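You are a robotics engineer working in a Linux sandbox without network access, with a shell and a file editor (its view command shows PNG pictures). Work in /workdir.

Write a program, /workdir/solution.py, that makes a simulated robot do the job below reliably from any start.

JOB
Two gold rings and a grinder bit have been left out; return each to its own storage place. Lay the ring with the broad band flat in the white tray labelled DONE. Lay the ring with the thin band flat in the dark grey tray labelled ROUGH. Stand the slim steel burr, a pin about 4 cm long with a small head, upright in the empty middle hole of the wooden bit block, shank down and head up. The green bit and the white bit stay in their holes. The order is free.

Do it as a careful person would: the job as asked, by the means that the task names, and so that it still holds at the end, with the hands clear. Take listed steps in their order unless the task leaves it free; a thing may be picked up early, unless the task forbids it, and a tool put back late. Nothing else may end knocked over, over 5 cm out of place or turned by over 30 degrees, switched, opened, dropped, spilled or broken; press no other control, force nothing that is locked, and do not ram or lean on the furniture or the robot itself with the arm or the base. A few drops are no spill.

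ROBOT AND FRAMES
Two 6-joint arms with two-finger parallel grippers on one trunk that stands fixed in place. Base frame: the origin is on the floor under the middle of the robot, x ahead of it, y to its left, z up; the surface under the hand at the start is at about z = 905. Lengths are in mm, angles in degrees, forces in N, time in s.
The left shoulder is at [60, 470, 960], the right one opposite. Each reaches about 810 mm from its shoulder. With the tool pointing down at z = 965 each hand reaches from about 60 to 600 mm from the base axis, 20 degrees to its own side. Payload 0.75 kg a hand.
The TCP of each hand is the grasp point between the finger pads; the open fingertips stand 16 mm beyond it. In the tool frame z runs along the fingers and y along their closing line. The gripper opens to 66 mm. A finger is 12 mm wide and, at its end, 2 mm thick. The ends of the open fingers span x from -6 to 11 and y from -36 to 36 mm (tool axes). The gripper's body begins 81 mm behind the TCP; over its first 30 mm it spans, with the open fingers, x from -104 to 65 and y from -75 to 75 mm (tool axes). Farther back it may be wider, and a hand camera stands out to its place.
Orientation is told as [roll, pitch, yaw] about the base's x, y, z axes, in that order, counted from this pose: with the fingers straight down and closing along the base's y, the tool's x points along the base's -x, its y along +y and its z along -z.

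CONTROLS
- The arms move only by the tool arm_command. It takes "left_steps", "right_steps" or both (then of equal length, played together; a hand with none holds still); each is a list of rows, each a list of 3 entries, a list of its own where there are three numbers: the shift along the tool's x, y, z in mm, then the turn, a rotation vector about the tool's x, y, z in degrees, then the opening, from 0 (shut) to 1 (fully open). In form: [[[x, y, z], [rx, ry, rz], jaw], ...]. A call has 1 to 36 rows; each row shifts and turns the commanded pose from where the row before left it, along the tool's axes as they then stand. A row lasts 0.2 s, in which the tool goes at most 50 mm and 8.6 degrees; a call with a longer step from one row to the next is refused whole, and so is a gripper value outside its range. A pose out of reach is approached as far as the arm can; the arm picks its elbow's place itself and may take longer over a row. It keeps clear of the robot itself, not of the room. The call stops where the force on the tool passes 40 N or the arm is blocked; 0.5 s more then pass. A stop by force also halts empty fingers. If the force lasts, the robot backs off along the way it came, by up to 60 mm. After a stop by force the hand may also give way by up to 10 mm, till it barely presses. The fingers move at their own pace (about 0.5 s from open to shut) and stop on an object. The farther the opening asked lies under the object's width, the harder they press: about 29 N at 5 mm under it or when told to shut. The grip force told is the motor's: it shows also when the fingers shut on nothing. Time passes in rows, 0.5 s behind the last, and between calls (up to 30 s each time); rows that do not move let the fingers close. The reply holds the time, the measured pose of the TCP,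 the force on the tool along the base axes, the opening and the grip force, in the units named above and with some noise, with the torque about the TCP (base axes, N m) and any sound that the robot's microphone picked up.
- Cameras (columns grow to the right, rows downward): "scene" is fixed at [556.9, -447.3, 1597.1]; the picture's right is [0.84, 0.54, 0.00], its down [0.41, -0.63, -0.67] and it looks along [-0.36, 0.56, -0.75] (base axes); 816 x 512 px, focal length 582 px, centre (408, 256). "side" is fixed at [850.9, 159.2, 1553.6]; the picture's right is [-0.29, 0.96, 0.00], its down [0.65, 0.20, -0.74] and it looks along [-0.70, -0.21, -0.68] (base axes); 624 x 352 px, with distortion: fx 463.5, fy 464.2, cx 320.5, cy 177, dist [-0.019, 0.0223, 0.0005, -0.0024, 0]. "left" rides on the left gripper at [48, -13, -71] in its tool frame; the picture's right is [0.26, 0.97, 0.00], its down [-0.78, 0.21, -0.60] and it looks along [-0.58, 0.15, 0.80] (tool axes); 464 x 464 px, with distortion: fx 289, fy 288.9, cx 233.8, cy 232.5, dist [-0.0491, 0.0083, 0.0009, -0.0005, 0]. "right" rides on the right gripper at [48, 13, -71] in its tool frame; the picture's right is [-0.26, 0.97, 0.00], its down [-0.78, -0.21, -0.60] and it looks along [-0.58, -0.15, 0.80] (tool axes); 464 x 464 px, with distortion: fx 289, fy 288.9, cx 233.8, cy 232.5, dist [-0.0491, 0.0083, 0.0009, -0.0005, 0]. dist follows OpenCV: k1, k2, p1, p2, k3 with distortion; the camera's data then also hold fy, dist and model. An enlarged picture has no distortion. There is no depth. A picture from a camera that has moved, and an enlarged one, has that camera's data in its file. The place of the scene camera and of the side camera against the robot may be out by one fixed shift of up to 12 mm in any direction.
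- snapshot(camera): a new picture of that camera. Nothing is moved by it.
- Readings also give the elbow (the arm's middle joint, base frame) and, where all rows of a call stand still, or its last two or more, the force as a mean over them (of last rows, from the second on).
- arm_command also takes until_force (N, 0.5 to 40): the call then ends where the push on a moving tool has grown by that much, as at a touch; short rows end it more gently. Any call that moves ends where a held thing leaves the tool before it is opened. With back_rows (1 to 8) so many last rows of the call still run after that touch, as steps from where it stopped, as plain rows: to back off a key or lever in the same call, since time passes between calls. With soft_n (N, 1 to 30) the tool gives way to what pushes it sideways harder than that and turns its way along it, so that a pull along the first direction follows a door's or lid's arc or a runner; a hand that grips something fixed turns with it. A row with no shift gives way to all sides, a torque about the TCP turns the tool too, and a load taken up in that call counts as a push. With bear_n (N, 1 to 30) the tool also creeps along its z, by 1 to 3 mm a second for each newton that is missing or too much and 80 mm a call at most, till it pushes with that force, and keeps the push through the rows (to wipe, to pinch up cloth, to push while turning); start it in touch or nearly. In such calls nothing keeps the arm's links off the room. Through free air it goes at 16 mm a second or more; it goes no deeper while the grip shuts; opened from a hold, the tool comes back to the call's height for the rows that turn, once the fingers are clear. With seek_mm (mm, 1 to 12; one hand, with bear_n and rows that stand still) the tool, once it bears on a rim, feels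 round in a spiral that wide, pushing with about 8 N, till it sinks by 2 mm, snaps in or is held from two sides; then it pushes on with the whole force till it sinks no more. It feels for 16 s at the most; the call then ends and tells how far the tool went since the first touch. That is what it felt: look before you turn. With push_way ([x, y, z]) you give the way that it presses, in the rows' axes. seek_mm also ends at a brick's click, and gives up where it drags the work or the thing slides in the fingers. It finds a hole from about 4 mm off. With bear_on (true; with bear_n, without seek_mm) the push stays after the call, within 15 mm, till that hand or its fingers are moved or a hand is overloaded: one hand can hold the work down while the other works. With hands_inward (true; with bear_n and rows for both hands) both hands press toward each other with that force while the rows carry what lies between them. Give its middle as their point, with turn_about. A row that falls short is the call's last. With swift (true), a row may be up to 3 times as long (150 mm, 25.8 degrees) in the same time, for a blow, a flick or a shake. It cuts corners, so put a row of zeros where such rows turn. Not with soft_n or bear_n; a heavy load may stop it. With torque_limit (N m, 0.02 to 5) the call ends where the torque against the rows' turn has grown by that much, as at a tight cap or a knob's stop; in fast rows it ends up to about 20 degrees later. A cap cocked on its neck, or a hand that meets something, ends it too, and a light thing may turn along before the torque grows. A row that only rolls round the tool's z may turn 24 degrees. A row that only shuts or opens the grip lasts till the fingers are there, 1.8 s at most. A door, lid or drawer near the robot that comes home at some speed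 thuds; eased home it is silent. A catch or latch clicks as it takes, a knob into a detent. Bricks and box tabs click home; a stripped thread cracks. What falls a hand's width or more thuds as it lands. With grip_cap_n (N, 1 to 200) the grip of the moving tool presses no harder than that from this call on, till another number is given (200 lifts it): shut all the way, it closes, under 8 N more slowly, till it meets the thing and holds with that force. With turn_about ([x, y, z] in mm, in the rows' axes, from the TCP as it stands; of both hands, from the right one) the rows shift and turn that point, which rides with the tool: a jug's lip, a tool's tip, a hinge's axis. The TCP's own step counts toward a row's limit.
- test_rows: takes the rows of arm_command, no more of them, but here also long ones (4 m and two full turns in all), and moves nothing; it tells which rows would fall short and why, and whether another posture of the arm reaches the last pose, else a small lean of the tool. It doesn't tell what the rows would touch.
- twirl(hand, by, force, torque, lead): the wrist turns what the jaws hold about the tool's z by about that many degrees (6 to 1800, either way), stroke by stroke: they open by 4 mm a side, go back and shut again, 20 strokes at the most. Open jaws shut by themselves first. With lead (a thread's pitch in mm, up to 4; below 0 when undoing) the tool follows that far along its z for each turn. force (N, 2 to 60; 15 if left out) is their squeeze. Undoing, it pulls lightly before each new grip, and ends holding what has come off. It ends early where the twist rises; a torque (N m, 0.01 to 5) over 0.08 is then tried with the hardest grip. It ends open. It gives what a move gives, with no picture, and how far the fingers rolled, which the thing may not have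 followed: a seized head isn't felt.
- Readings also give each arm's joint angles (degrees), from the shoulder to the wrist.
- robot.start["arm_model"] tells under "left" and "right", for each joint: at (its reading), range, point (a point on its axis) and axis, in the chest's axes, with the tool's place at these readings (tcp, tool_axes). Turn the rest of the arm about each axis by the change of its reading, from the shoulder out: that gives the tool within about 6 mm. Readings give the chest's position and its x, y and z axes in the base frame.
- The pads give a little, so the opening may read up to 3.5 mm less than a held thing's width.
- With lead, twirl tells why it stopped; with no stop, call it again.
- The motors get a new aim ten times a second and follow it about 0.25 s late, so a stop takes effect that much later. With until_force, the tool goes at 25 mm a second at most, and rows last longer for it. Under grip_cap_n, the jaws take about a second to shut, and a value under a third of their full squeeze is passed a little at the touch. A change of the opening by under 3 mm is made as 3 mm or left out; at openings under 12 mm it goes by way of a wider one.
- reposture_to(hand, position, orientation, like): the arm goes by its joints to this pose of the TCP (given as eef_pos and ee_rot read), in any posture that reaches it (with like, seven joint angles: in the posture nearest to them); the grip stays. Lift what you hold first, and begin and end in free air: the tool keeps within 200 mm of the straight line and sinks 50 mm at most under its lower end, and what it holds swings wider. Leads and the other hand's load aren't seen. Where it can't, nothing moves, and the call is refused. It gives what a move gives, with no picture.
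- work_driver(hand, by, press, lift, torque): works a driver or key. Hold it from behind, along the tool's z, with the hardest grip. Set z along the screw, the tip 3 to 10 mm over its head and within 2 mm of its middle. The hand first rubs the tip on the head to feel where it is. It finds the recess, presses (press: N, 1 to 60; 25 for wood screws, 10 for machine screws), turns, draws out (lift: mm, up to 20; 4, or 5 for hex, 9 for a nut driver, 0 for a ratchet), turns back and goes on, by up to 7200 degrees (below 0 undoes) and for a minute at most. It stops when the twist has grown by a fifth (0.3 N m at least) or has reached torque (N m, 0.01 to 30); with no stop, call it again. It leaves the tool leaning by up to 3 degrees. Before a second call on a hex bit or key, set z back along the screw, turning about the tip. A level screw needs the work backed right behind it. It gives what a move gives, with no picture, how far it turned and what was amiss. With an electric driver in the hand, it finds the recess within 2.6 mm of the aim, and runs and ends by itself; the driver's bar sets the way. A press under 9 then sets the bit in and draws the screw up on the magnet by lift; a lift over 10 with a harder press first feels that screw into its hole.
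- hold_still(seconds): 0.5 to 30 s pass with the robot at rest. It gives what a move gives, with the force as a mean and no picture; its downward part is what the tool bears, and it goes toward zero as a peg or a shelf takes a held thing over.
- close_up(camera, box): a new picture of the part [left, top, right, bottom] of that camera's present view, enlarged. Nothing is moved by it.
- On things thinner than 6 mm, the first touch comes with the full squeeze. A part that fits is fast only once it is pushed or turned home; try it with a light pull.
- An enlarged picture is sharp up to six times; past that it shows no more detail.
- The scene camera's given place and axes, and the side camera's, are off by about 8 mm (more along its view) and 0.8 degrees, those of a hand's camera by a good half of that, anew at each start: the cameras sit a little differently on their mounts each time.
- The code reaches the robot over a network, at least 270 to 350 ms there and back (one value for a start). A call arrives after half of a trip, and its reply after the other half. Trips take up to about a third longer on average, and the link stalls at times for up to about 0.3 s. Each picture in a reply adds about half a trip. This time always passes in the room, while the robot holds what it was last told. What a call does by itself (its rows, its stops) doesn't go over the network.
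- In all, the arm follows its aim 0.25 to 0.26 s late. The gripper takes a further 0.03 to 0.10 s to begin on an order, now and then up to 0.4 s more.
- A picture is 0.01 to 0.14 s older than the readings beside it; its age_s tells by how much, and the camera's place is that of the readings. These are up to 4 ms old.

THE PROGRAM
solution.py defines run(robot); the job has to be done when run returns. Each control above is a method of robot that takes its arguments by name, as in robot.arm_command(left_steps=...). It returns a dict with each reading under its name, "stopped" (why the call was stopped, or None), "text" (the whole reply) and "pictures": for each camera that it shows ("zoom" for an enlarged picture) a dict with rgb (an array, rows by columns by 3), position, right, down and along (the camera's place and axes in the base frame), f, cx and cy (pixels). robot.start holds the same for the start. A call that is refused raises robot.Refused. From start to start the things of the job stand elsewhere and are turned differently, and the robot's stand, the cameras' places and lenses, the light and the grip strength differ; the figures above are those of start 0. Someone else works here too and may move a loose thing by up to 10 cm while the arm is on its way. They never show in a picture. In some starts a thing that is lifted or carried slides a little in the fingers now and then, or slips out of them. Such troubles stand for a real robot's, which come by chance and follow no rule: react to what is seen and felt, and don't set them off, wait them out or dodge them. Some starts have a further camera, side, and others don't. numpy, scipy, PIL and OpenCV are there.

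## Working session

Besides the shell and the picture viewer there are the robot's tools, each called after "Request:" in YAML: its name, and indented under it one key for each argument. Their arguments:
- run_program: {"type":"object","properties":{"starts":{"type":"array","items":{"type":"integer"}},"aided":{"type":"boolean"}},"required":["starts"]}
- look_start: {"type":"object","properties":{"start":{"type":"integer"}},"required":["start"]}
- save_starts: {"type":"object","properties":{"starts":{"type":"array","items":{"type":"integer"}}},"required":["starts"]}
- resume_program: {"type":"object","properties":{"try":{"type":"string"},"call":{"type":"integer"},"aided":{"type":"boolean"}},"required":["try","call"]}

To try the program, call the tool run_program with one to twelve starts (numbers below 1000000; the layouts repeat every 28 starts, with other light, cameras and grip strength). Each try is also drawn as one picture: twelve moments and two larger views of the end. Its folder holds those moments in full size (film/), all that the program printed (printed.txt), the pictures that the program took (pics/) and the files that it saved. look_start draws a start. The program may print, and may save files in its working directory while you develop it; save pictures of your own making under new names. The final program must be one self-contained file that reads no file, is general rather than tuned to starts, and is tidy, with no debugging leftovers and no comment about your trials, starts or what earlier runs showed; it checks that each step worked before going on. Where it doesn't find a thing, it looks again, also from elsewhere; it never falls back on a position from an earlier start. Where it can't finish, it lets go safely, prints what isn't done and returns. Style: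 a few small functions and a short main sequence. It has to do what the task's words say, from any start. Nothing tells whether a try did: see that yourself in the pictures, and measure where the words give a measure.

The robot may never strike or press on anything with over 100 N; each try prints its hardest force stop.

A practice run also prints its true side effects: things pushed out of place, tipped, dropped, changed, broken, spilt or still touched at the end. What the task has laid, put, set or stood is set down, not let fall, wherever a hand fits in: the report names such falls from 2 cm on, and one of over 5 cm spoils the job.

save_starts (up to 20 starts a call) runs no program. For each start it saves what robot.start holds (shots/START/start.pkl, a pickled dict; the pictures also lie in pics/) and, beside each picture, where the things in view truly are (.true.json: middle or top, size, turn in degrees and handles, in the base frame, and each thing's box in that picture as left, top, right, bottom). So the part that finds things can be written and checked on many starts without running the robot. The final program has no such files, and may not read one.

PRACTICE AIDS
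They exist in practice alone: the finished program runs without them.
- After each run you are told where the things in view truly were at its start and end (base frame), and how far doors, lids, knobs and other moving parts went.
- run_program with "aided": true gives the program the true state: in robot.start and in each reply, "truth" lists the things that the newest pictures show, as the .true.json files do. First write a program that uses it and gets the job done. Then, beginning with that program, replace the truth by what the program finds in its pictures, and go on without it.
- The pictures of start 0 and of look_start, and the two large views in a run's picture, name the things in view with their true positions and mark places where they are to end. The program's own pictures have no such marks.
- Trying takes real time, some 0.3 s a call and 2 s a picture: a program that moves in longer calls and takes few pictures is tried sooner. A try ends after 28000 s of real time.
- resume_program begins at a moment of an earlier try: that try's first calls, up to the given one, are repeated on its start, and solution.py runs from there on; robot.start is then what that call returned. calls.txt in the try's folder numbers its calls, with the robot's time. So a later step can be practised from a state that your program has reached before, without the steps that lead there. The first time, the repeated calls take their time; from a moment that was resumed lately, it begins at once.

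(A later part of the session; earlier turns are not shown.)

Request:
run_program:
  starts: [38,41]
  aided: true

```text
start 38: the program ran to its end; ended at 120 s after 41 calls; force stops 0; side effects: none; picture: runs/019_start38/film.png
truly, at the start (base frame, mm): broad cast ring middle [292.0, 137.0, 908.0], turned 7.0 degrees; white ring tray top [426.0, 277.0, 908.0], turned 29.0 degrees; rough ring middle [321.0, 15.0, 907.0], turned 98.0 degrees; grey ring tray top [402.0, 11.0, 908.0], turned 76.0 degrees; steel burr bit middle [339.0, -100.0, 908.0], turned 90.0 degrees; bit block middle hole top [308.0, -213.0, 915.0], turned 73.0 degrees; white felt bob middle [317.0, -184.0, 935.0], turned 73.0 degrees; green rubber point middle [300.0, -241.0, 936.0], turned 73.0 degrees; wooden bit block middle [308.0, -213.0, 915.0], turned 73.0 degrees; grey ring tray middle [402.0, 11.0, 913.0], turned 76.0 degrees; white ring tray middle [426.0, 277.0, 913.0], turned 29.0 degrees; wooden ring stick middle [518.0, 60.0, 916.0], turned 94.0 degrees; blow gun trigger middle [522.0, -213.0, 914.0], turned to -0.0 degrees (shut 0.0, open 14.0); blue blow gun middle [546.0, -185.0, 914.0], turned 90.0 degrees; yellow polishing cloth middle [602.0, 203.0, 906.0], its own corners [[690.0, 118.0, 906.0], [686.0, 286.0, 907.0], [519.0, 284.0, 908.0], [522.0, 117.0, 906.0]], 100% lying open; red rouge bar middle [600.0, -10.0, 916.0], turned 100.0 degrees
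truly, at the end (base frame, mm): broad cast ring middle [292.0, 137.0, 908.0], turned 7.0 degrees; white ring tray top [426.0, 277.0, 908.0], turned 29.0 degrees; rough ring middle [321.0, 15.0, 907.0], turned 98.0 degrees; grey ring tray top [402.0, 11.0, 908.0], turned 76.0 degrees; steel burr bit middle [339.0, -100.0, 908.0], turned 90.0 degrees; bit block middle hole top [308.0, -213.0, 915.0], turned 73.0 degrees; green rubber point middle [300.0, -241.0, 936.0], turned 73.0 degrees; white ring tray middle [426.0, 277.0, 913.0], turned 29.0 degrees; wooden bit block middle [308.0, -213.0, 915.0], turned 73.0 degrees; white felt bob middle [317.0, -184.0, 935.0], turned 73.0 degrees; grey ring tray middle [402.0, 11.0, 913.0], turned 76.0 degrees; wooden ring stick middle [518.0, 60.0, 916.0], turned 94.0 degrees; red air cock middle [558.0, -520.0, 967.0], turned to 90.0 degrees (shut 0.0, open 90.0); blow gun trigger middle [522.0, -213.0, 914.0], turned to -0.0 degrees (shut 0.0, open 14.0); blue blow gun middle [546.0, -185.0, 914.0], turned 90.0 degrees; yellow polishing cloth middle [602.0, 203.0, 906.0], its own corners [[690.0, 118.0, 906.0], [686.0, 286.0, 907.0], [519.0, 284.0, 908.0], [522.0, 117.0, 906.0]], 100% lying open
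truly, parts that move: blow gun trigger turns from 0 (shut) to 14 (open) degrees: -0 at the start, -0 to -0 on the way, -0 at the end; red air cock turns from 0 (shut) to 90 (open) degrees: 90 at the start, 90 to 90 on the way, 90 at the end; bench scale tare button slides from 0 (shut) to 2 (open) mm: -0 at the start, -0 to -0 on the way, -0 at the end; press ram slides from 0 (shut) to 42 (open) mm: 0 at the start, 0 to 0 on the way, 0 at the end
~~~~~~~^^^^^^^^^^^^^^^^^^^^^^^^^^^^^^^^^^
  File "solution.py", line 905, in lay_ring
    goal = tray_pose(cell, cell.take(hand), ring, tray)
  File "solution.py", line 892, in tray_pose
    place, heading = cell.things[tray][1:]
    ^^^^^^^^^^^^^^
ValueError: too many values to unpack (expected 2)

start 41: the program ran to its end; ended at 123 s after 41 calls; force stops 0; side effects: none; picture: runs/019_start41/film.png
truly, at the start (base frame, mm): broad cast ring middle [323.0, 107.0, 908.0], turned 80.0 degrees; white ring tray top [394.0, 267.0, 908.0], turned 153.0 degrees; rough ring middle [272.0, -48.0, 907.0], turned 133.0 degrees; grey ring tray top [391.0, 2.0, 908.0], turned -85.0 degrees; steel burr bit middle [339.0, -100.0, 908.0], turned 90.0 degrees; bit block middle hole top [395.0, -288.0, 915.0], turned -41.0 degrees; green rubber point middle [372.0, -270.0, 936.0], turned -41.0 degrees; white felt bob middle [418.0, -308.0, 935.0], turned -41.0 degrees; wooden bit block middle [395.0, -288.0, 915.0], turned -41.0 degrees; grey ring tray middle [391.0, 2.0, 913.0], turned -85.0 degrees; white ring tray middle [394.0, 267.0, 913.0], turned 153.0 degrees; blow gun trigger middle [522.0, -213.0, 914.0], turned to -0.0 degrees (shut 0.0, open 14.0); blue blow gun middle [546.0, -185.0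, 914.0], turned 90.0 degrees; wooden ring stick middle [518.0, 60.0, 916.0], turned 94.0 degrees; red rouge bar middle [600.0, -10.0, 916.0], turned 100.0 degrees; blue blow gun hose middle [618.0, -298.0, 910.0]
truly, at the end (base frame, mm): broad cast ring middle [323.0, 107.0, 908.0], turned 80.0 degrees; white ring tray top [394.0, 267.0, 908.0], turned 153.0 degrees; rough ring middle [272.0, -48.0, 907.0], turned 133.0 degrees; grey ring tray top [391.0, 2.0, 908.0], turned -85.0 degrees; steel burr bit middle [339.0, -100.0, 908.0], turned 90.0 degrees; bit block middle hole top [395.0, -288.0, 915.0], turned -41.0 degrees; white ring tray middle [394.0, 267.0, 913.0], turned 153.0 degrees; green rubber point middle [372.0, -270.0, 936.0], turned -41.0 degrees; grey ring tray middle [391.0, 2.0, 913.0], turned -85.0 degrees; white felt bob middle [418.0, -308.0, 935.0], turned -41.0 degrees; wooden bit block middle [395.0, -288.0, 915.0], turned -41.0 degrees; wooden ring stick middle [518.0, 60.0, 916.0], turned 94.0 degrees; yellow polishing cloth middle [602.0, 202.0, 906.0], its own corners [[690.0, 118.0, 906.0], [686.0, 285.0, 907.0], [519.0, 283.0, 908.0], [522.0, 117.0, 906.0]], 100% lying open; blow gun trigger middle [522.0, -213.0, 914.0], turned to -0.0 degrees (shut 0.0, open 14.0); red air cock middle [558.0, -520.0, 967.0], turned to 90.0 degrees (shut 0.0, open 90.0); blue blow gun middle [546.0, -185.0, 914.0], turned 90.0 degrees
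truly, parts that move: blow gun trigger turns from 0 (shut) to 14 (open) degrees: -0 at the start, -0 to -0 on the way, -0 at the end; bench scale tare button slides from 0 (shut) to 2 (open) mm: -0 at the start, -0 to -0 on the way, -0 at the end; red air cock turns from 0 (shut) to 90 (open) degrees: 90 at the start, 90 to 90 on the way, 90 at the end
~~~~~~~^^^^^^^^^^^^^^^^^^^^^^^^^^^^^^^^^^
  File "solution.py", line 905, in lay_ring
    goal = tray_pose(cell, cell.take(hand), ring, tray)
  File "solution.py", line 892, in tray_pose
    place, heading = cell.things[tray][1:]
    ^^^^^^^^^^^^^^
ValueError: too many values to unpack (expected 2)
```

```bash
cd /workdir; wc -l dev/*.py; cat dev/job.py
```

```text
    23 dev/a10.py
    10 dev/a2.py
    76 dev/a3.py
    14 dev/a4.py
    21 dev/a5.py
    18 dev/a6.py
    20 dev/a7.py
    12 dev/a8.py
    16 dev/a9.py
    15 dev/b1.py
     8 dev/b10.py
    12 dev/b11.py
    12 dev/b12.py
    27 dev/b13.py
    14 dev/b2.py
    25 dev/b3.py
    16 dev/b4.py
    17 dev/b5.py
    18 dev/b6.py
    13 dev/b7.py
    14 dev/b8.py
    33 dev/b9.py
    74 dev/base.py
    17 dev/brief.py
    14 dev/c1.py
    71 dev/cell0.py
   429 dev/core.py
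    30 dev/e1.py
    91 dev/e10.py
    22 dev/e11.py
    33 dev/e12.py
    19 dev/e2.py
    21 dev/e3.py
    25 dev/e4.py
    32 dev/e5.py
    72 dev/e6.py
    21 dev/e7.py
    33 dev/e8.py
    19 dev/e9.py
    12 dev/ed.py
   475 dev/job.py
    25 dev/ld.py
    16 dev/mont.py
    71 dev/rig.py
   176 dev/see.py
     8 dev/show.py
    55 dev/spot.py
    46 dev/spy.py
    14 dev/summ.py
  2355 total


# ---------------------------------------------------------------- planning

HIGH, LOW = 70.0, 35.0               # fingertip heights that clear everything, and all but the bits
SLANT = -38.0                        # lean of the grasp from which the burr can be turned upright
OPENINGS = {"broad ring": 34.0, "thin ring": 34.0, "burr": 22.0}
WIDTHS = {"broad ring": (14.0, 22.0), "thin ring": (14.0, 22.0), "burr": (0.7, 3.5)}
BOXES = {"tray": [(68, 0, 2, 50, 16), (-68, 0, 2, 50, 16), (0, 48, 70, 2, 16), (0, -48, 70, 2, 16)],
         "block": [(0, 0, 45, 20, 20), (30, 0, 5, 5, 52), (-30, 0, 5, 5, 52)],
         "ring": [(0, 0, 10, 10, 6)], "burr": [(0, 0, 19, 3, 6)]}      # middle, half size and top of each part
BODY = np.vstack([grid([-33, 0, 37], np.linspace(-78, 78, 14)).reshape(-1, 2) @ np.eye(3)[:2] - 91 * UP]
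                 + [[(x, y, z) for y in np.linspace(-31, 31, 6)]
                    for x, z in ((64, -87), (50, -87), (-55, -105), (-75, -112), (-95, -118), (-104, -134), (-112, -150))])


def room(poses, opening, things):
    """The least gap between the hand and these things."""
    fingers = [finger(opening, side).reshape(4, 4, 3) for side in (-1, 1)]
    body = np.vstack([BODY] + [np.linspace(f[k], f[k + 1], 6).reshape(-1, 3) for f in fingers for k in range(3)])
    points, gaps = np.vstack([pose[:3] + body @ tool_axes(*pose[3:]).T for pose in poses]), [100.0]
    for name, thing in things.items():
        local = (points - at_height(thing.place, 0)) @ turn(thing.heading * UP)
        for x, y, half_x, half_y, top in BOXES[kind(name)]:
            gaps.append(np.max(np.c_[np.abs(local[:, :2] - [x, y]) - [half_x, half_y], local[:, 2] - top], 1).min())
    return min(gaps)


def lifted(pose, height):
    return pose_at(pose, max(height, pose[2] - BENCH), *pose[3:])


def choices(hand, options, opening, things, least=0.0, over=HIGH):
    """Of some (cost, pose) options, those that have room and are in reach, the best first."""
    rated = [(cost, room([goal], opening, things), goal) for cost, goal in options]
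    for cost, gap, goal in sorted(rated, key=lambda r: r[0] + 3 * max(0.0, least + 12 - r[1])):
        if gap > least and hand.reaches(lifted(goal, over), goal):
            yield goal


def first(goals, purpose):
    for goal in goals:
        return goal
    raise Trouble(f"no way was found to {purpose}")


def outward(hand, point):
    return heading_of(point - hand.shoulder)


def grasp_pose(point, heading, lean, height=0.0):
    """The pose in which the fingers' lowest part is at this point."""
    rise = TIP_HALF * abs(np.sin(np.radians(lean)))
    return pose_at(point + way(heading) * np.clip(lean / 8.5, -4.5, 4.5), height + rise, heading, lean)


def grasps(hand, point, headings, leans):
    """Options for a grasp; an upright hand that faces away from its shoulder costs least."""
    ahead = outward(hand, point)
    return [(abs(lean) + abs(wrap(heading - ahead)) / 15, grasp_pose(point, ahead + wrap(heading - ahead), lean))
            for heading in headings for lean in leans]


def rise(hand, height=HIGH):
    if hand.tip[2] < BENCH + height - 5:
        above = lifted(hand.pose, height)
        if len(hand.route([above])) < 2:
            above[:3] -= 40 * way(outward(hand, hand.tip))
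        hand.move(above, 10.0)


def travel(hand, goal, height=HIGH, pace=30.0):
    """Up to a safe height, across, and down to the goal."""
    rise(hand, height)
    hand.move(lifted(goal, height), pace)
    if goal[2] < BENCH + height:
        hand.move(goal, 10.0)


# ---------------------------------------------------------------- finding

SURVEY = np.array([(200, 270, 0), (350, 330, 0), (350, 130, 0), (200, 70, 0), (300, 75, -40)])    # x, y, heading of the left hand
FINDERS = {"tray": trays_in, "block": blocks_in, "ring": rings_in, "burr": rods_in}
PAIRS = (("white tray", "grey tray"), ("broad ring", "thin ring"))                # the first has the greater trait


def kind(name):
    return name.split()[-1]


def apart(one, other):
    return np.linalg.norm((one.place - other.place)[:2])


class Cell:
    """The two hands, of which one works at a time, and what is known of the things."""

    def __init__(self, robot):
        self.hands, self.active, self.held = [Hand(robot, "left"), Hand(robot, "right")], None, None
        self.things, self.seen_by, self.views, self.surveys = {}, {}, [], 0

    def take(self, hand):
        """Park the other hand and let this one work."""
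        for other in self.hands:
            if other is not hand and self.active in (None, other):
                self.active = other
                travel(other, pose_at([260, 380 * other.side], 170, 0))
        self.active = hand
        return hand

    def others(self, name):
        return {other: thing for other, thing in self.things.items() if other != name}

    def nearest_hand(self, *names):
        places = [(self.things.get(name) or self.find(name)).place for name in names]
        return min(self.hands, key=lambda hand: max(np.linalg.norm(place - hand.shoulder) for place in places))

    def survey(self):
        """Photograph the bench with both hands, each time from other places; the first time, calibrate them."""
        self.views, aside = [], 25 * way(137 * self.surveys) * (self.surveys > 0)
        for hand in self.hands:
            rise(self.take(hand))
            hand.jaw, pictures = FULL_OPEN, []
            for x, y, heading in SURVEY * [1, hand.side, hand.side] + aside:
                travel(hand, pose_at([x, y], 170, heading))
                pictures.append(hand.shoot())
            for calibrate in (calibrate_mount, calibrate_bias) * (self.surveys == 0):
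                calibrate(hand, [hand.view_of(picture) for picture in pictures[:4]])
            self.views += [keep('survey', hand.view_of(picture), hand=hand.name) for picture in pictures]
        self.surveys += 1
        say('SURVEY', self.surveys)

    def is_new(self, name, thing):
        """Is this something else than the other things that are known?"""
        size = {"tray": 80, "ring": 30}.get(kind(name), 0)
        return all(apart(thing, other) > size for key, other in self.others(name).items() if kind(key) == kind(name))

    def leads(self, name):
        """The likeliest few places of a thing, going by the last survey."""
        found, leads = [], []
        for view in self.views:
            found += FINDERS[kind(name)](view, np.array([370, view.place[1]]), np.array([160, 230]))
        for thing in sorted(found, key=lambda thing: -thing.score):
            if self.is_new(name, thing) and all(apart(thing, lead) > 30 for lead in leads):
                leads.append(thing._replace(place=at_height(thing.place, 0)))
        say(' leads', name, [(round(float(t.score), 2), *t.place[:2].round().tolist()) for t in leads[:5]])
        return leads[:4]

    def guesses(self, name):
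        yield from [self.things[name]] if name in self.things else self.leads(name)
        for _ in range(2):
            self.survey()
            yield from self.leads(name)

    def inspect(self, name, hand):
        """Look closely at where a thing is thought to be; gives it, or None."""
        guess, (short, height) = self.things[name], (55, 120) if kind(name) == "tray" else (90, HIGH)
        ahead, far = outward(hand, guess.place), np.linalg.norm((guess.place - hand.shoulder)[:2])
        rise(self.take(hand))
        hand.jaw = FULL_OPEN
        travel(hand, pose_at(hand.shoulder + min(far - short, 520) * way(ahead), height, ahead))
        if kind(name) == "tray":
            found = trays_in(keep('close', hand.view_of(hand.shoot()), name=name, guess=tuple(guess)), guess.place, 100)
        elif kind(name) == "ring":
            found = [ring for ring in [ring_in(keep('close', hand.close_up(guess.place, 45), name=name, guess=tuple(guess)), guess, 30)] if ring.score > 0.45]
        elif name == "block":
            view = keep('close', hand.close_up(at_height(guess.place, 25), 75), name=name, guess=tuple(guess))
            found = [block._replace(trait=head_above(view, block)) for block in blocks_in(view, guess.place, 30)]
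        else:
            view = keep('close', hand.close_up(guess.place, 55), name=name, guess=tuple(guess))
            found = [burr_in(view, rod._replace(place=at_height(rod.place, 0)), 8) for rod in rods_in(view, guess.place, 30)[:1]]
            say('   rods', rods_in(view, guess.place, 30), found)
            found = [burr for burr in found if burr.score > 0.3 and burr.trait > 0.12]
        return next((thing._replace(place=at_height(thing.place, 0)) for thing in found if self.is_new(name, thing)), None)

    def find(self, name, hand=None):
        """See a thing afresh, looking for it elsewhere if it has gone. Of a pair, the traits tell which is which."""
        for self.things[name] in self.guesses(name):
            thing = self.inspect(name, hand or self.nearest_hand(name))
            say(' find', name, self.active.name, shown(name, thing))
            if thing:
                self.things[name], self.seen_by[name] = thing, self.active
                break
            del self.things[name]
        else:
            raise Trouble(f"the {name} is nowhere to be seen")
        for one, other in PAIRS:
            if {one, other} <= self.things.keys() and self.things[one].trait < self.things[other].trait:
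                for known in (self.things, self.seen_by):
                    known[one], known[other] = known[other], known[one]
                raise Trouble(f"the {one} was taken for the {other}")
        return thing

    def find_with_neighbours(self, name, hand=None):
        """The hands place things a little differently, so what stands close must be seen by the same one."""
        thing, hand = self.find(name, hand), self.active
        for other, neighbour in self.others(name).items():
            if kind(other) in ("tray", "block") and apart(thing, neighbour) < 130 and self.seen_by.get(other) is not hand:
                self.find(other, hand)
        return thing

    def sight(self, hand, name, within):
        """Measure a ring or the burr again from the pose of the grasp."""
        guess = self.things[name]
        view = keep('sight', hand.close_up(guess.place, within + (22 if name == "burr" else 14)), name=name, guess=tuple(guess))
        thing = (burr_in if name == "burr" else ring_in)(view, guess, within)
        say('  sight', name, shown(name, thing))
        if thing.score < 0.3 or abs(wrap(thing.heading - guess.heading)) > 90:
            raise Trouble(f"the {name} is not lying where it was")
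        self.things[name] = thing._replace(trait=guess.trait)
        return thing


# ---------------------------------------------------------------- handling

def pick(cell, hand, name, goal):
    """Straddle the thing, rest the fingertips beside it, check by sight, and grip."""
    thing = cell.things[name]
    turned, lean = goal[3] - thing.heading, goal[4]
    cell.take(hand).jaw = OPENINGS[name]
    travel(hand, lifted(goal, 30.0))
    thing = cell.sight(hand, name, 15.0)
    for height in (12.0, 6.0, 6.0, 6.0, 6.0):
        hand.move(grasp_pose(thing.place, thing.heading + turned, lean, height), 6.0)
        hand.touch(goal[2])
        if abs(hand.tip[2] - goal[2]) > 12:
            raise Trouble(f"the fingers do not find the surface beside the {name}")
        hand.offset = hand.offset + (goal[2] - hand.tip[2]) * UP
        thing = cell.sight(hand, name, 10.0)
        goal = grasp_pose(thing.place, thing.heading + turned, lean)
        miss = np.abs((hand.tip - goal[:3]) @ turn(goal[3] * UP))
        say('  miss', miss, hand.offset, goal[3] - hand.angles[0])
        if miss[0] < (1.2 if lean == SLANT else 2.0) and miss[1] < 3.0:
            break
        hand.nod(hand.tip[2] + 6.0)
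    else:
        raise Trouble(f"the fingers do not settle beside the {name}")
    hand.grip(0.0)
    say('  opening', hand.opening)
    if not WIDTHS[name][0] < hand.opening < WIDTHS[name][1]:
        hand.grip(OPENINGS[name])
        raise Trouble(f"the {name} was not gripped")
    cell.held = name, goal
    return thing


def put_down(cell, hand, goal, height=HIGH):
    """Carry the held thing to the goal, lower it till it rests, and let go."""
    name = cell.held[0]
    travel(hand, lifted(goal, goal[2] - BENCH + 17.0), height, 15.0)
    hand.touch(goal[2])
    if abs(hand.tip[2] - goal[2]) > 10:
        raise Trouble(f"the {name} does not come to rest where it should")
    cell.things[name] = cell.things[name]._replace(place=at_height(hand.tip, 0))
    hand.grip(OPENINGS[name] - 4.0)
    cell.held = None
    hand.move(lifted(hand.pose, LOW), 10.0)


def recover(cell, hand):
    """After some trouble, put back what is still held and rise clear."""
    try:
        if cell.held and hand.holding:
            put_down(cell, hand, cell.held[1])
    except Trouble:
        hand.grip(OPENINGS[cell.held[0]] if cell.held else FULL_OPEN)
    if cell.held:
        cell.things[cell.held[0]] = cell.things[cell.held[0]]._replace(place=at_height(hand.tip, 0))
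    cell.held = None


def carry_height(cell, hand, goal):
    """Low, unless something stands in the way."""
    steps = between([lifted(hand.pose, LOW), lifted(goal, LOW)], 15.0, 15.0)
    return LOW if room(steps, hand.opening, cell.others(cell.held[0])) > 10 else HIGH


# ---------------------------------------------------------------- the rings

def ring_is_home(cell, ring, tray):
    ring, tray = cell.things[ring], cell.things[tray]
    return bool(np.all(np.abs((ring.place - tray.place) @ turn(tray.heading * UP))[:2] < [60, 40]))


def tray_pose(cell, hand, ring, tray):
    """Where the hand sets the ring down: as near the tray's middle and as upright as it can."""
    place, heading = cell.things[tray][1:]
    spots = [(np.hypot(x, y) / 3, place + x * way(heading) + y * way(heading + 90)) for x in (-32, -16, 0, 16, 32) for y in (-12, 0, 12)]
    options = [(far + lean, grasp_pose(spot, outward(hand, spot), lean, TRAY_FLOOR)) for far, spot in spots for lean in (0.0, 12.0, 24.0, 36.0)]
    return first(choices(hand, options, OPENINGS[ring], cell.others(ring), 3.0), f"reach into the {tray}")


def lay_ring(cell, ring, tray):
    """Bring a ring a step nearer to lying in its tray; true once it is seen there."""
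    hand = cell.nearest_hand(ring, tray)
    cell.find(tray, hand)
    cell.find_with_neighbours(ring, hand)
    if ring_is_home(cell, ring, tray):
        return True
    goal = tray_pose(cell, cell.take(hand), ring, tray)
    options = grasps(hand, cell.things[ring].place, range(0, 360, 15), (0.0, 12.0, 24.0))
    pick(cell, hand, ring, first(choices(hand, options, OPENINGS[ring], cell.others(ring), -3.0), f"grasp the {ring}"))
    put_down(cell, hand, goal, carry_height(cell, hand, goal))
    return False


# ---------------------------------------------------------------- the burr

def slanted_grasps(cell, hand, burr, least):
    return choices(hand, grasps(hand, burr.place, [burr.heading], [SLANT]), OPENINGS["burr"], cell.others("burr"), least)


def reposition_burr(cell, hand):
    """Lay the burr where the right hand has the reach and the room to take it at a slant."""
    burr, right, others = cell.things["burr"], cell.hands[1], cell.others("burr")
    options = grasps(hand, burr.place, [burr.heading, burr.heading + 180], (0.0, 12.0, -12.0, 24.0, -24.0))
    grasp = first(choices(hand, options, OPENINGS["burr"], others, -3.0), "grasp the burr")
    turned = grasp[3] - burr.heading
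    spots = [(np.linalg.norm(spot - burr.place[:2]) / 5 + abs(wrap(heading - burr.heading)) / 5, spot, heading)
             for spot in grid(range(320, 421, 20), range(-380, 1, 20)).reshape(-1, 2) for heading in range(0, 360, 20)]

    def suitable():
        for _, spot, heading in sorted(spots, key=lambda s: s[0]):
            place = at_height(spot, 0)
            rolled = [Thing(0, place + 15 * way(outward(right, place)), heading + off) for off in (0, -15, 15)]
            if room([pose_at(place, 0, heading + 90)], 40.0, others) > 15 and all(any(True for _ in slanted_grasps(cell, right, r, 15.0)) for r in rolled):
                yield from choices(hand, grasps(hand, place, [heading + turned], [grasp[4]]), OPENINGS["burr"], others, 10.0)

    goal = first(suitable(), "lay the burr within reach")
    say('  reposition', grasp, goal)
    pick(cell, hand, "burr", grasp)
    put_down(cell, hand, goal, carry_height(cell, hand, goal))


class Pin:
    """The held burr: its shank's direction and end, from the fingertips in tool axes."""

    def __init__(self, hand, burr):
        self.hand, flat = hand, [1, 0, 1]
        self.shank = unit(hand.axes.T @ -(way(burr.heading) + 0.05 * UP) * flat)
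        self.end = hand.axes.T @ (burr.place + 1.5 * UP - 19 * way(burr.heading) - hand.tip) * flat
        self.lean = np.degrees(np.arctan2(self.shank[0], self.shank[2])) + 2.0

    @property
    def point(self):
        return self.hand.tip + self.hand.axes @ self.end

    def measure(self, view, within):
        found = shank_end_in(view, self.end, self.shank, within)
        say('  end', found.place, round(found.score, 2))
        if found.score < 0.45:
            raise Trouble("the burr's shank is not where it should be")
        self.end = found.place

    def pose(self, point, heading):
        """The hand's pose in which the burr is upright with its end at this point."""
        return np.r_[point - tool_axes(heading, self.lean) @ self.end, heading, self.lean]

    def level(self, height):
        """The fingertips' height when the end is at this one."""
        return height + self.hand.tip[2] - self.point[2]

    def landing(self, height):
        """Where the end comes down when the shoulder alone moves."""
        axis = self.hand.chain.pose(self.hand.joints)[2][3:, 1]
        return hit(self.point, np.cross(axis, self.point - self.hand.shoulder), height)


def see_hole(hand, around, within):
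    view = keep('hole', hand.close_up(around, within + 8), P=around)
    hole = hole_in(view, around, within)
    say('  hole', hole.place, round(hole.score, 2))
    if hole.score < 0.55:
        raise Trouble("the block's empty hole is not in sight")
    return hole.place, view


def gauge_hole(hand, pin, hole, heading):
    """Sight the hole from two heights, then feel the block's top beside it."""
    sights = []
    for height, within in ((45.0, 20.0), (20.0, 14.0)):
        hand.move(pin.pose(hole + height * UP, heading), 12.0)
        hole, view = see_hole(hand, hole, within)
        sights.append((view.place, unit(hole - view.place)))
    pin.measure(keep('pin', hand.close_up(pin.point, 13.0)), (6.0, 2.0))
    hole = nearest_to(sights)
    hand.move(pin.pose(hole + 6 * way(heading + 90) + 8 * UP, heading), 5.0)
    hand.touch(pin.level(hole[2]), 2.0, 10.0)
    say('  triang', hole, 'touch', pin.point)
    return hit(*sights[-1], pin.point[2])


def peck(hand, pin, hole, heading):
    """Line the shank up over the hole and lower it, again and again till it slips in."""
    for beyond in (0.3, 0.9, -0.3, 0.3, 1.4, 0.6, -0.8, 0.0, 1.0):
        hand.nod(pin.level(hole[2] + 6.0))
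        hole, view = see_hole(hand, hole, 5.0)
        if np.linalg.norm(pin.point - hole) < 9:
            pin.measure(view, (1.5, 1.5))
        for _ in range(8):
            miss = pin.landing(hole[2]) - hole - beyond * way(heading)
            if np.linalg.norm(miss) < 0.45:
                break
            hand.shift((hole[2] + 6.0 - pin.point[2]) * UP - miss, 3.0)
        hand.touch(pin.level(hole[2]), 2.0, 5.0)
        say('  peck', beyond, (pin.point - hole) @ turn(heading * UP), tr())
        if pin.point[2] < hole[2] - 3.5:
            return hole
        hole = hit(view.place, hole - view.place, (hole[2] + pin.point[2]) / 2)
    raise Trouble("the burr does not go into the hole")


def insert_burr(cell, hand, grasp):
    pin, block = Pin(hand, pick(cell, hand, "burr", grasp)), cell.things["block"]
    hand.move(lifted(hand.pose, 25.0), 8.0)
    pin.measure(keep('lifted', hand.close_up(pin.point, 13.0)), (7.0, 4.0))
    hole, ahead = at_height(block.place, BLOCK_TOP), outward(hand, block.place)
    headings = [(abs(off), ahead + wrap(block.heading + side + off - ahead)) for side in (-90, 90) for off in range(-35, 36, 5)]
    options = [(off / 2 + max(0, 45 - abs(heading - ahead)) / 2 + abs(heading - ahead) / 30, pin.pose(hole, heading))
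               for off, heading in headings]
    heading = first(choices(hand, options, 13.0, cell.others("burr"), 1.0, HIGH + 15), "reach the hole")[3]
    say('  heading', heading, 'ahead', ahead, 'block', block.heading)
    travel(hand, pin.pose(hole + 45 * UP, heading), HIGH + 5, 12.0)
    hole = peck(hand, pin, gauge_hole(hand, pin, hole, heading), heading)
    say('  in', pin.point - hole, tr())
    hand.grip(13.0)
    cell.held = None
    cell.things["burr"] = Thing(0.0, at_height(hole, 0))
    hand.shift(5 * UP - 18 * way(heading), 5.0)


def stand_burr(cell):
    """Bring the burr a step nearer to standing in the block; true once it is seen there."""
    right = cell.hands[1]
    if cell.find("block", right).trait > 0.5:
        return True
    burr, hand = cell.find_with_neighbours("burr"), cell.seen_by["burr"]
    grasp = next(slanted_grasps(cell, right, burr, 5.0), None) if hand is right else None
    if grasp is None:
        reposition_burr(cell, hand)
    else:
        insert_burr(cell, right, grasp)
    return False


# ---------------------------------------------------------------- the job

def persist(cell, step, tries):
    """Repeat a step until it tells that it is done; gives the last trouble if it never does."""
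    reason = "it was not seen in its place"
    for _ in range(tries):
        try:
            if step():
                return None
        except Trouble as trouble:
            reason = str(trouble)
            say('TROUBLE', trouble, tr())
            recover(cell, cell.active)
    return reason


def run(robot):
    cell = Cell(robot)
    jobs = {"the broad ring is not in the white tray": lambda: lay_ring(cell, "broad ring", "white tray"),
            "the thin ring is not in the grey tray": lambda: lay_ring(cell, "thin ring", "grey tray"),
            "the burr does not stand in the block": lambda: stand_burr(cell)}
    persist(cell, lambda: cell.survey() or True, 2)
    for name in (*PAIRS[0], *PAIRS[1], "block", "burr"):
        persist(cell, lambda: cell.find(name), 1)
    for _ in range(2):
        reasons = {lack: say('JOB', lack) or persist(cell, step, 6) for lack, step in jobs.items()}
    persist(cell, lambda: cell.take(None) or True, 2)
    for lack, reason in reasons.items():
        if reason:
            print(f"Not done: {lack} ({reason}).")
```

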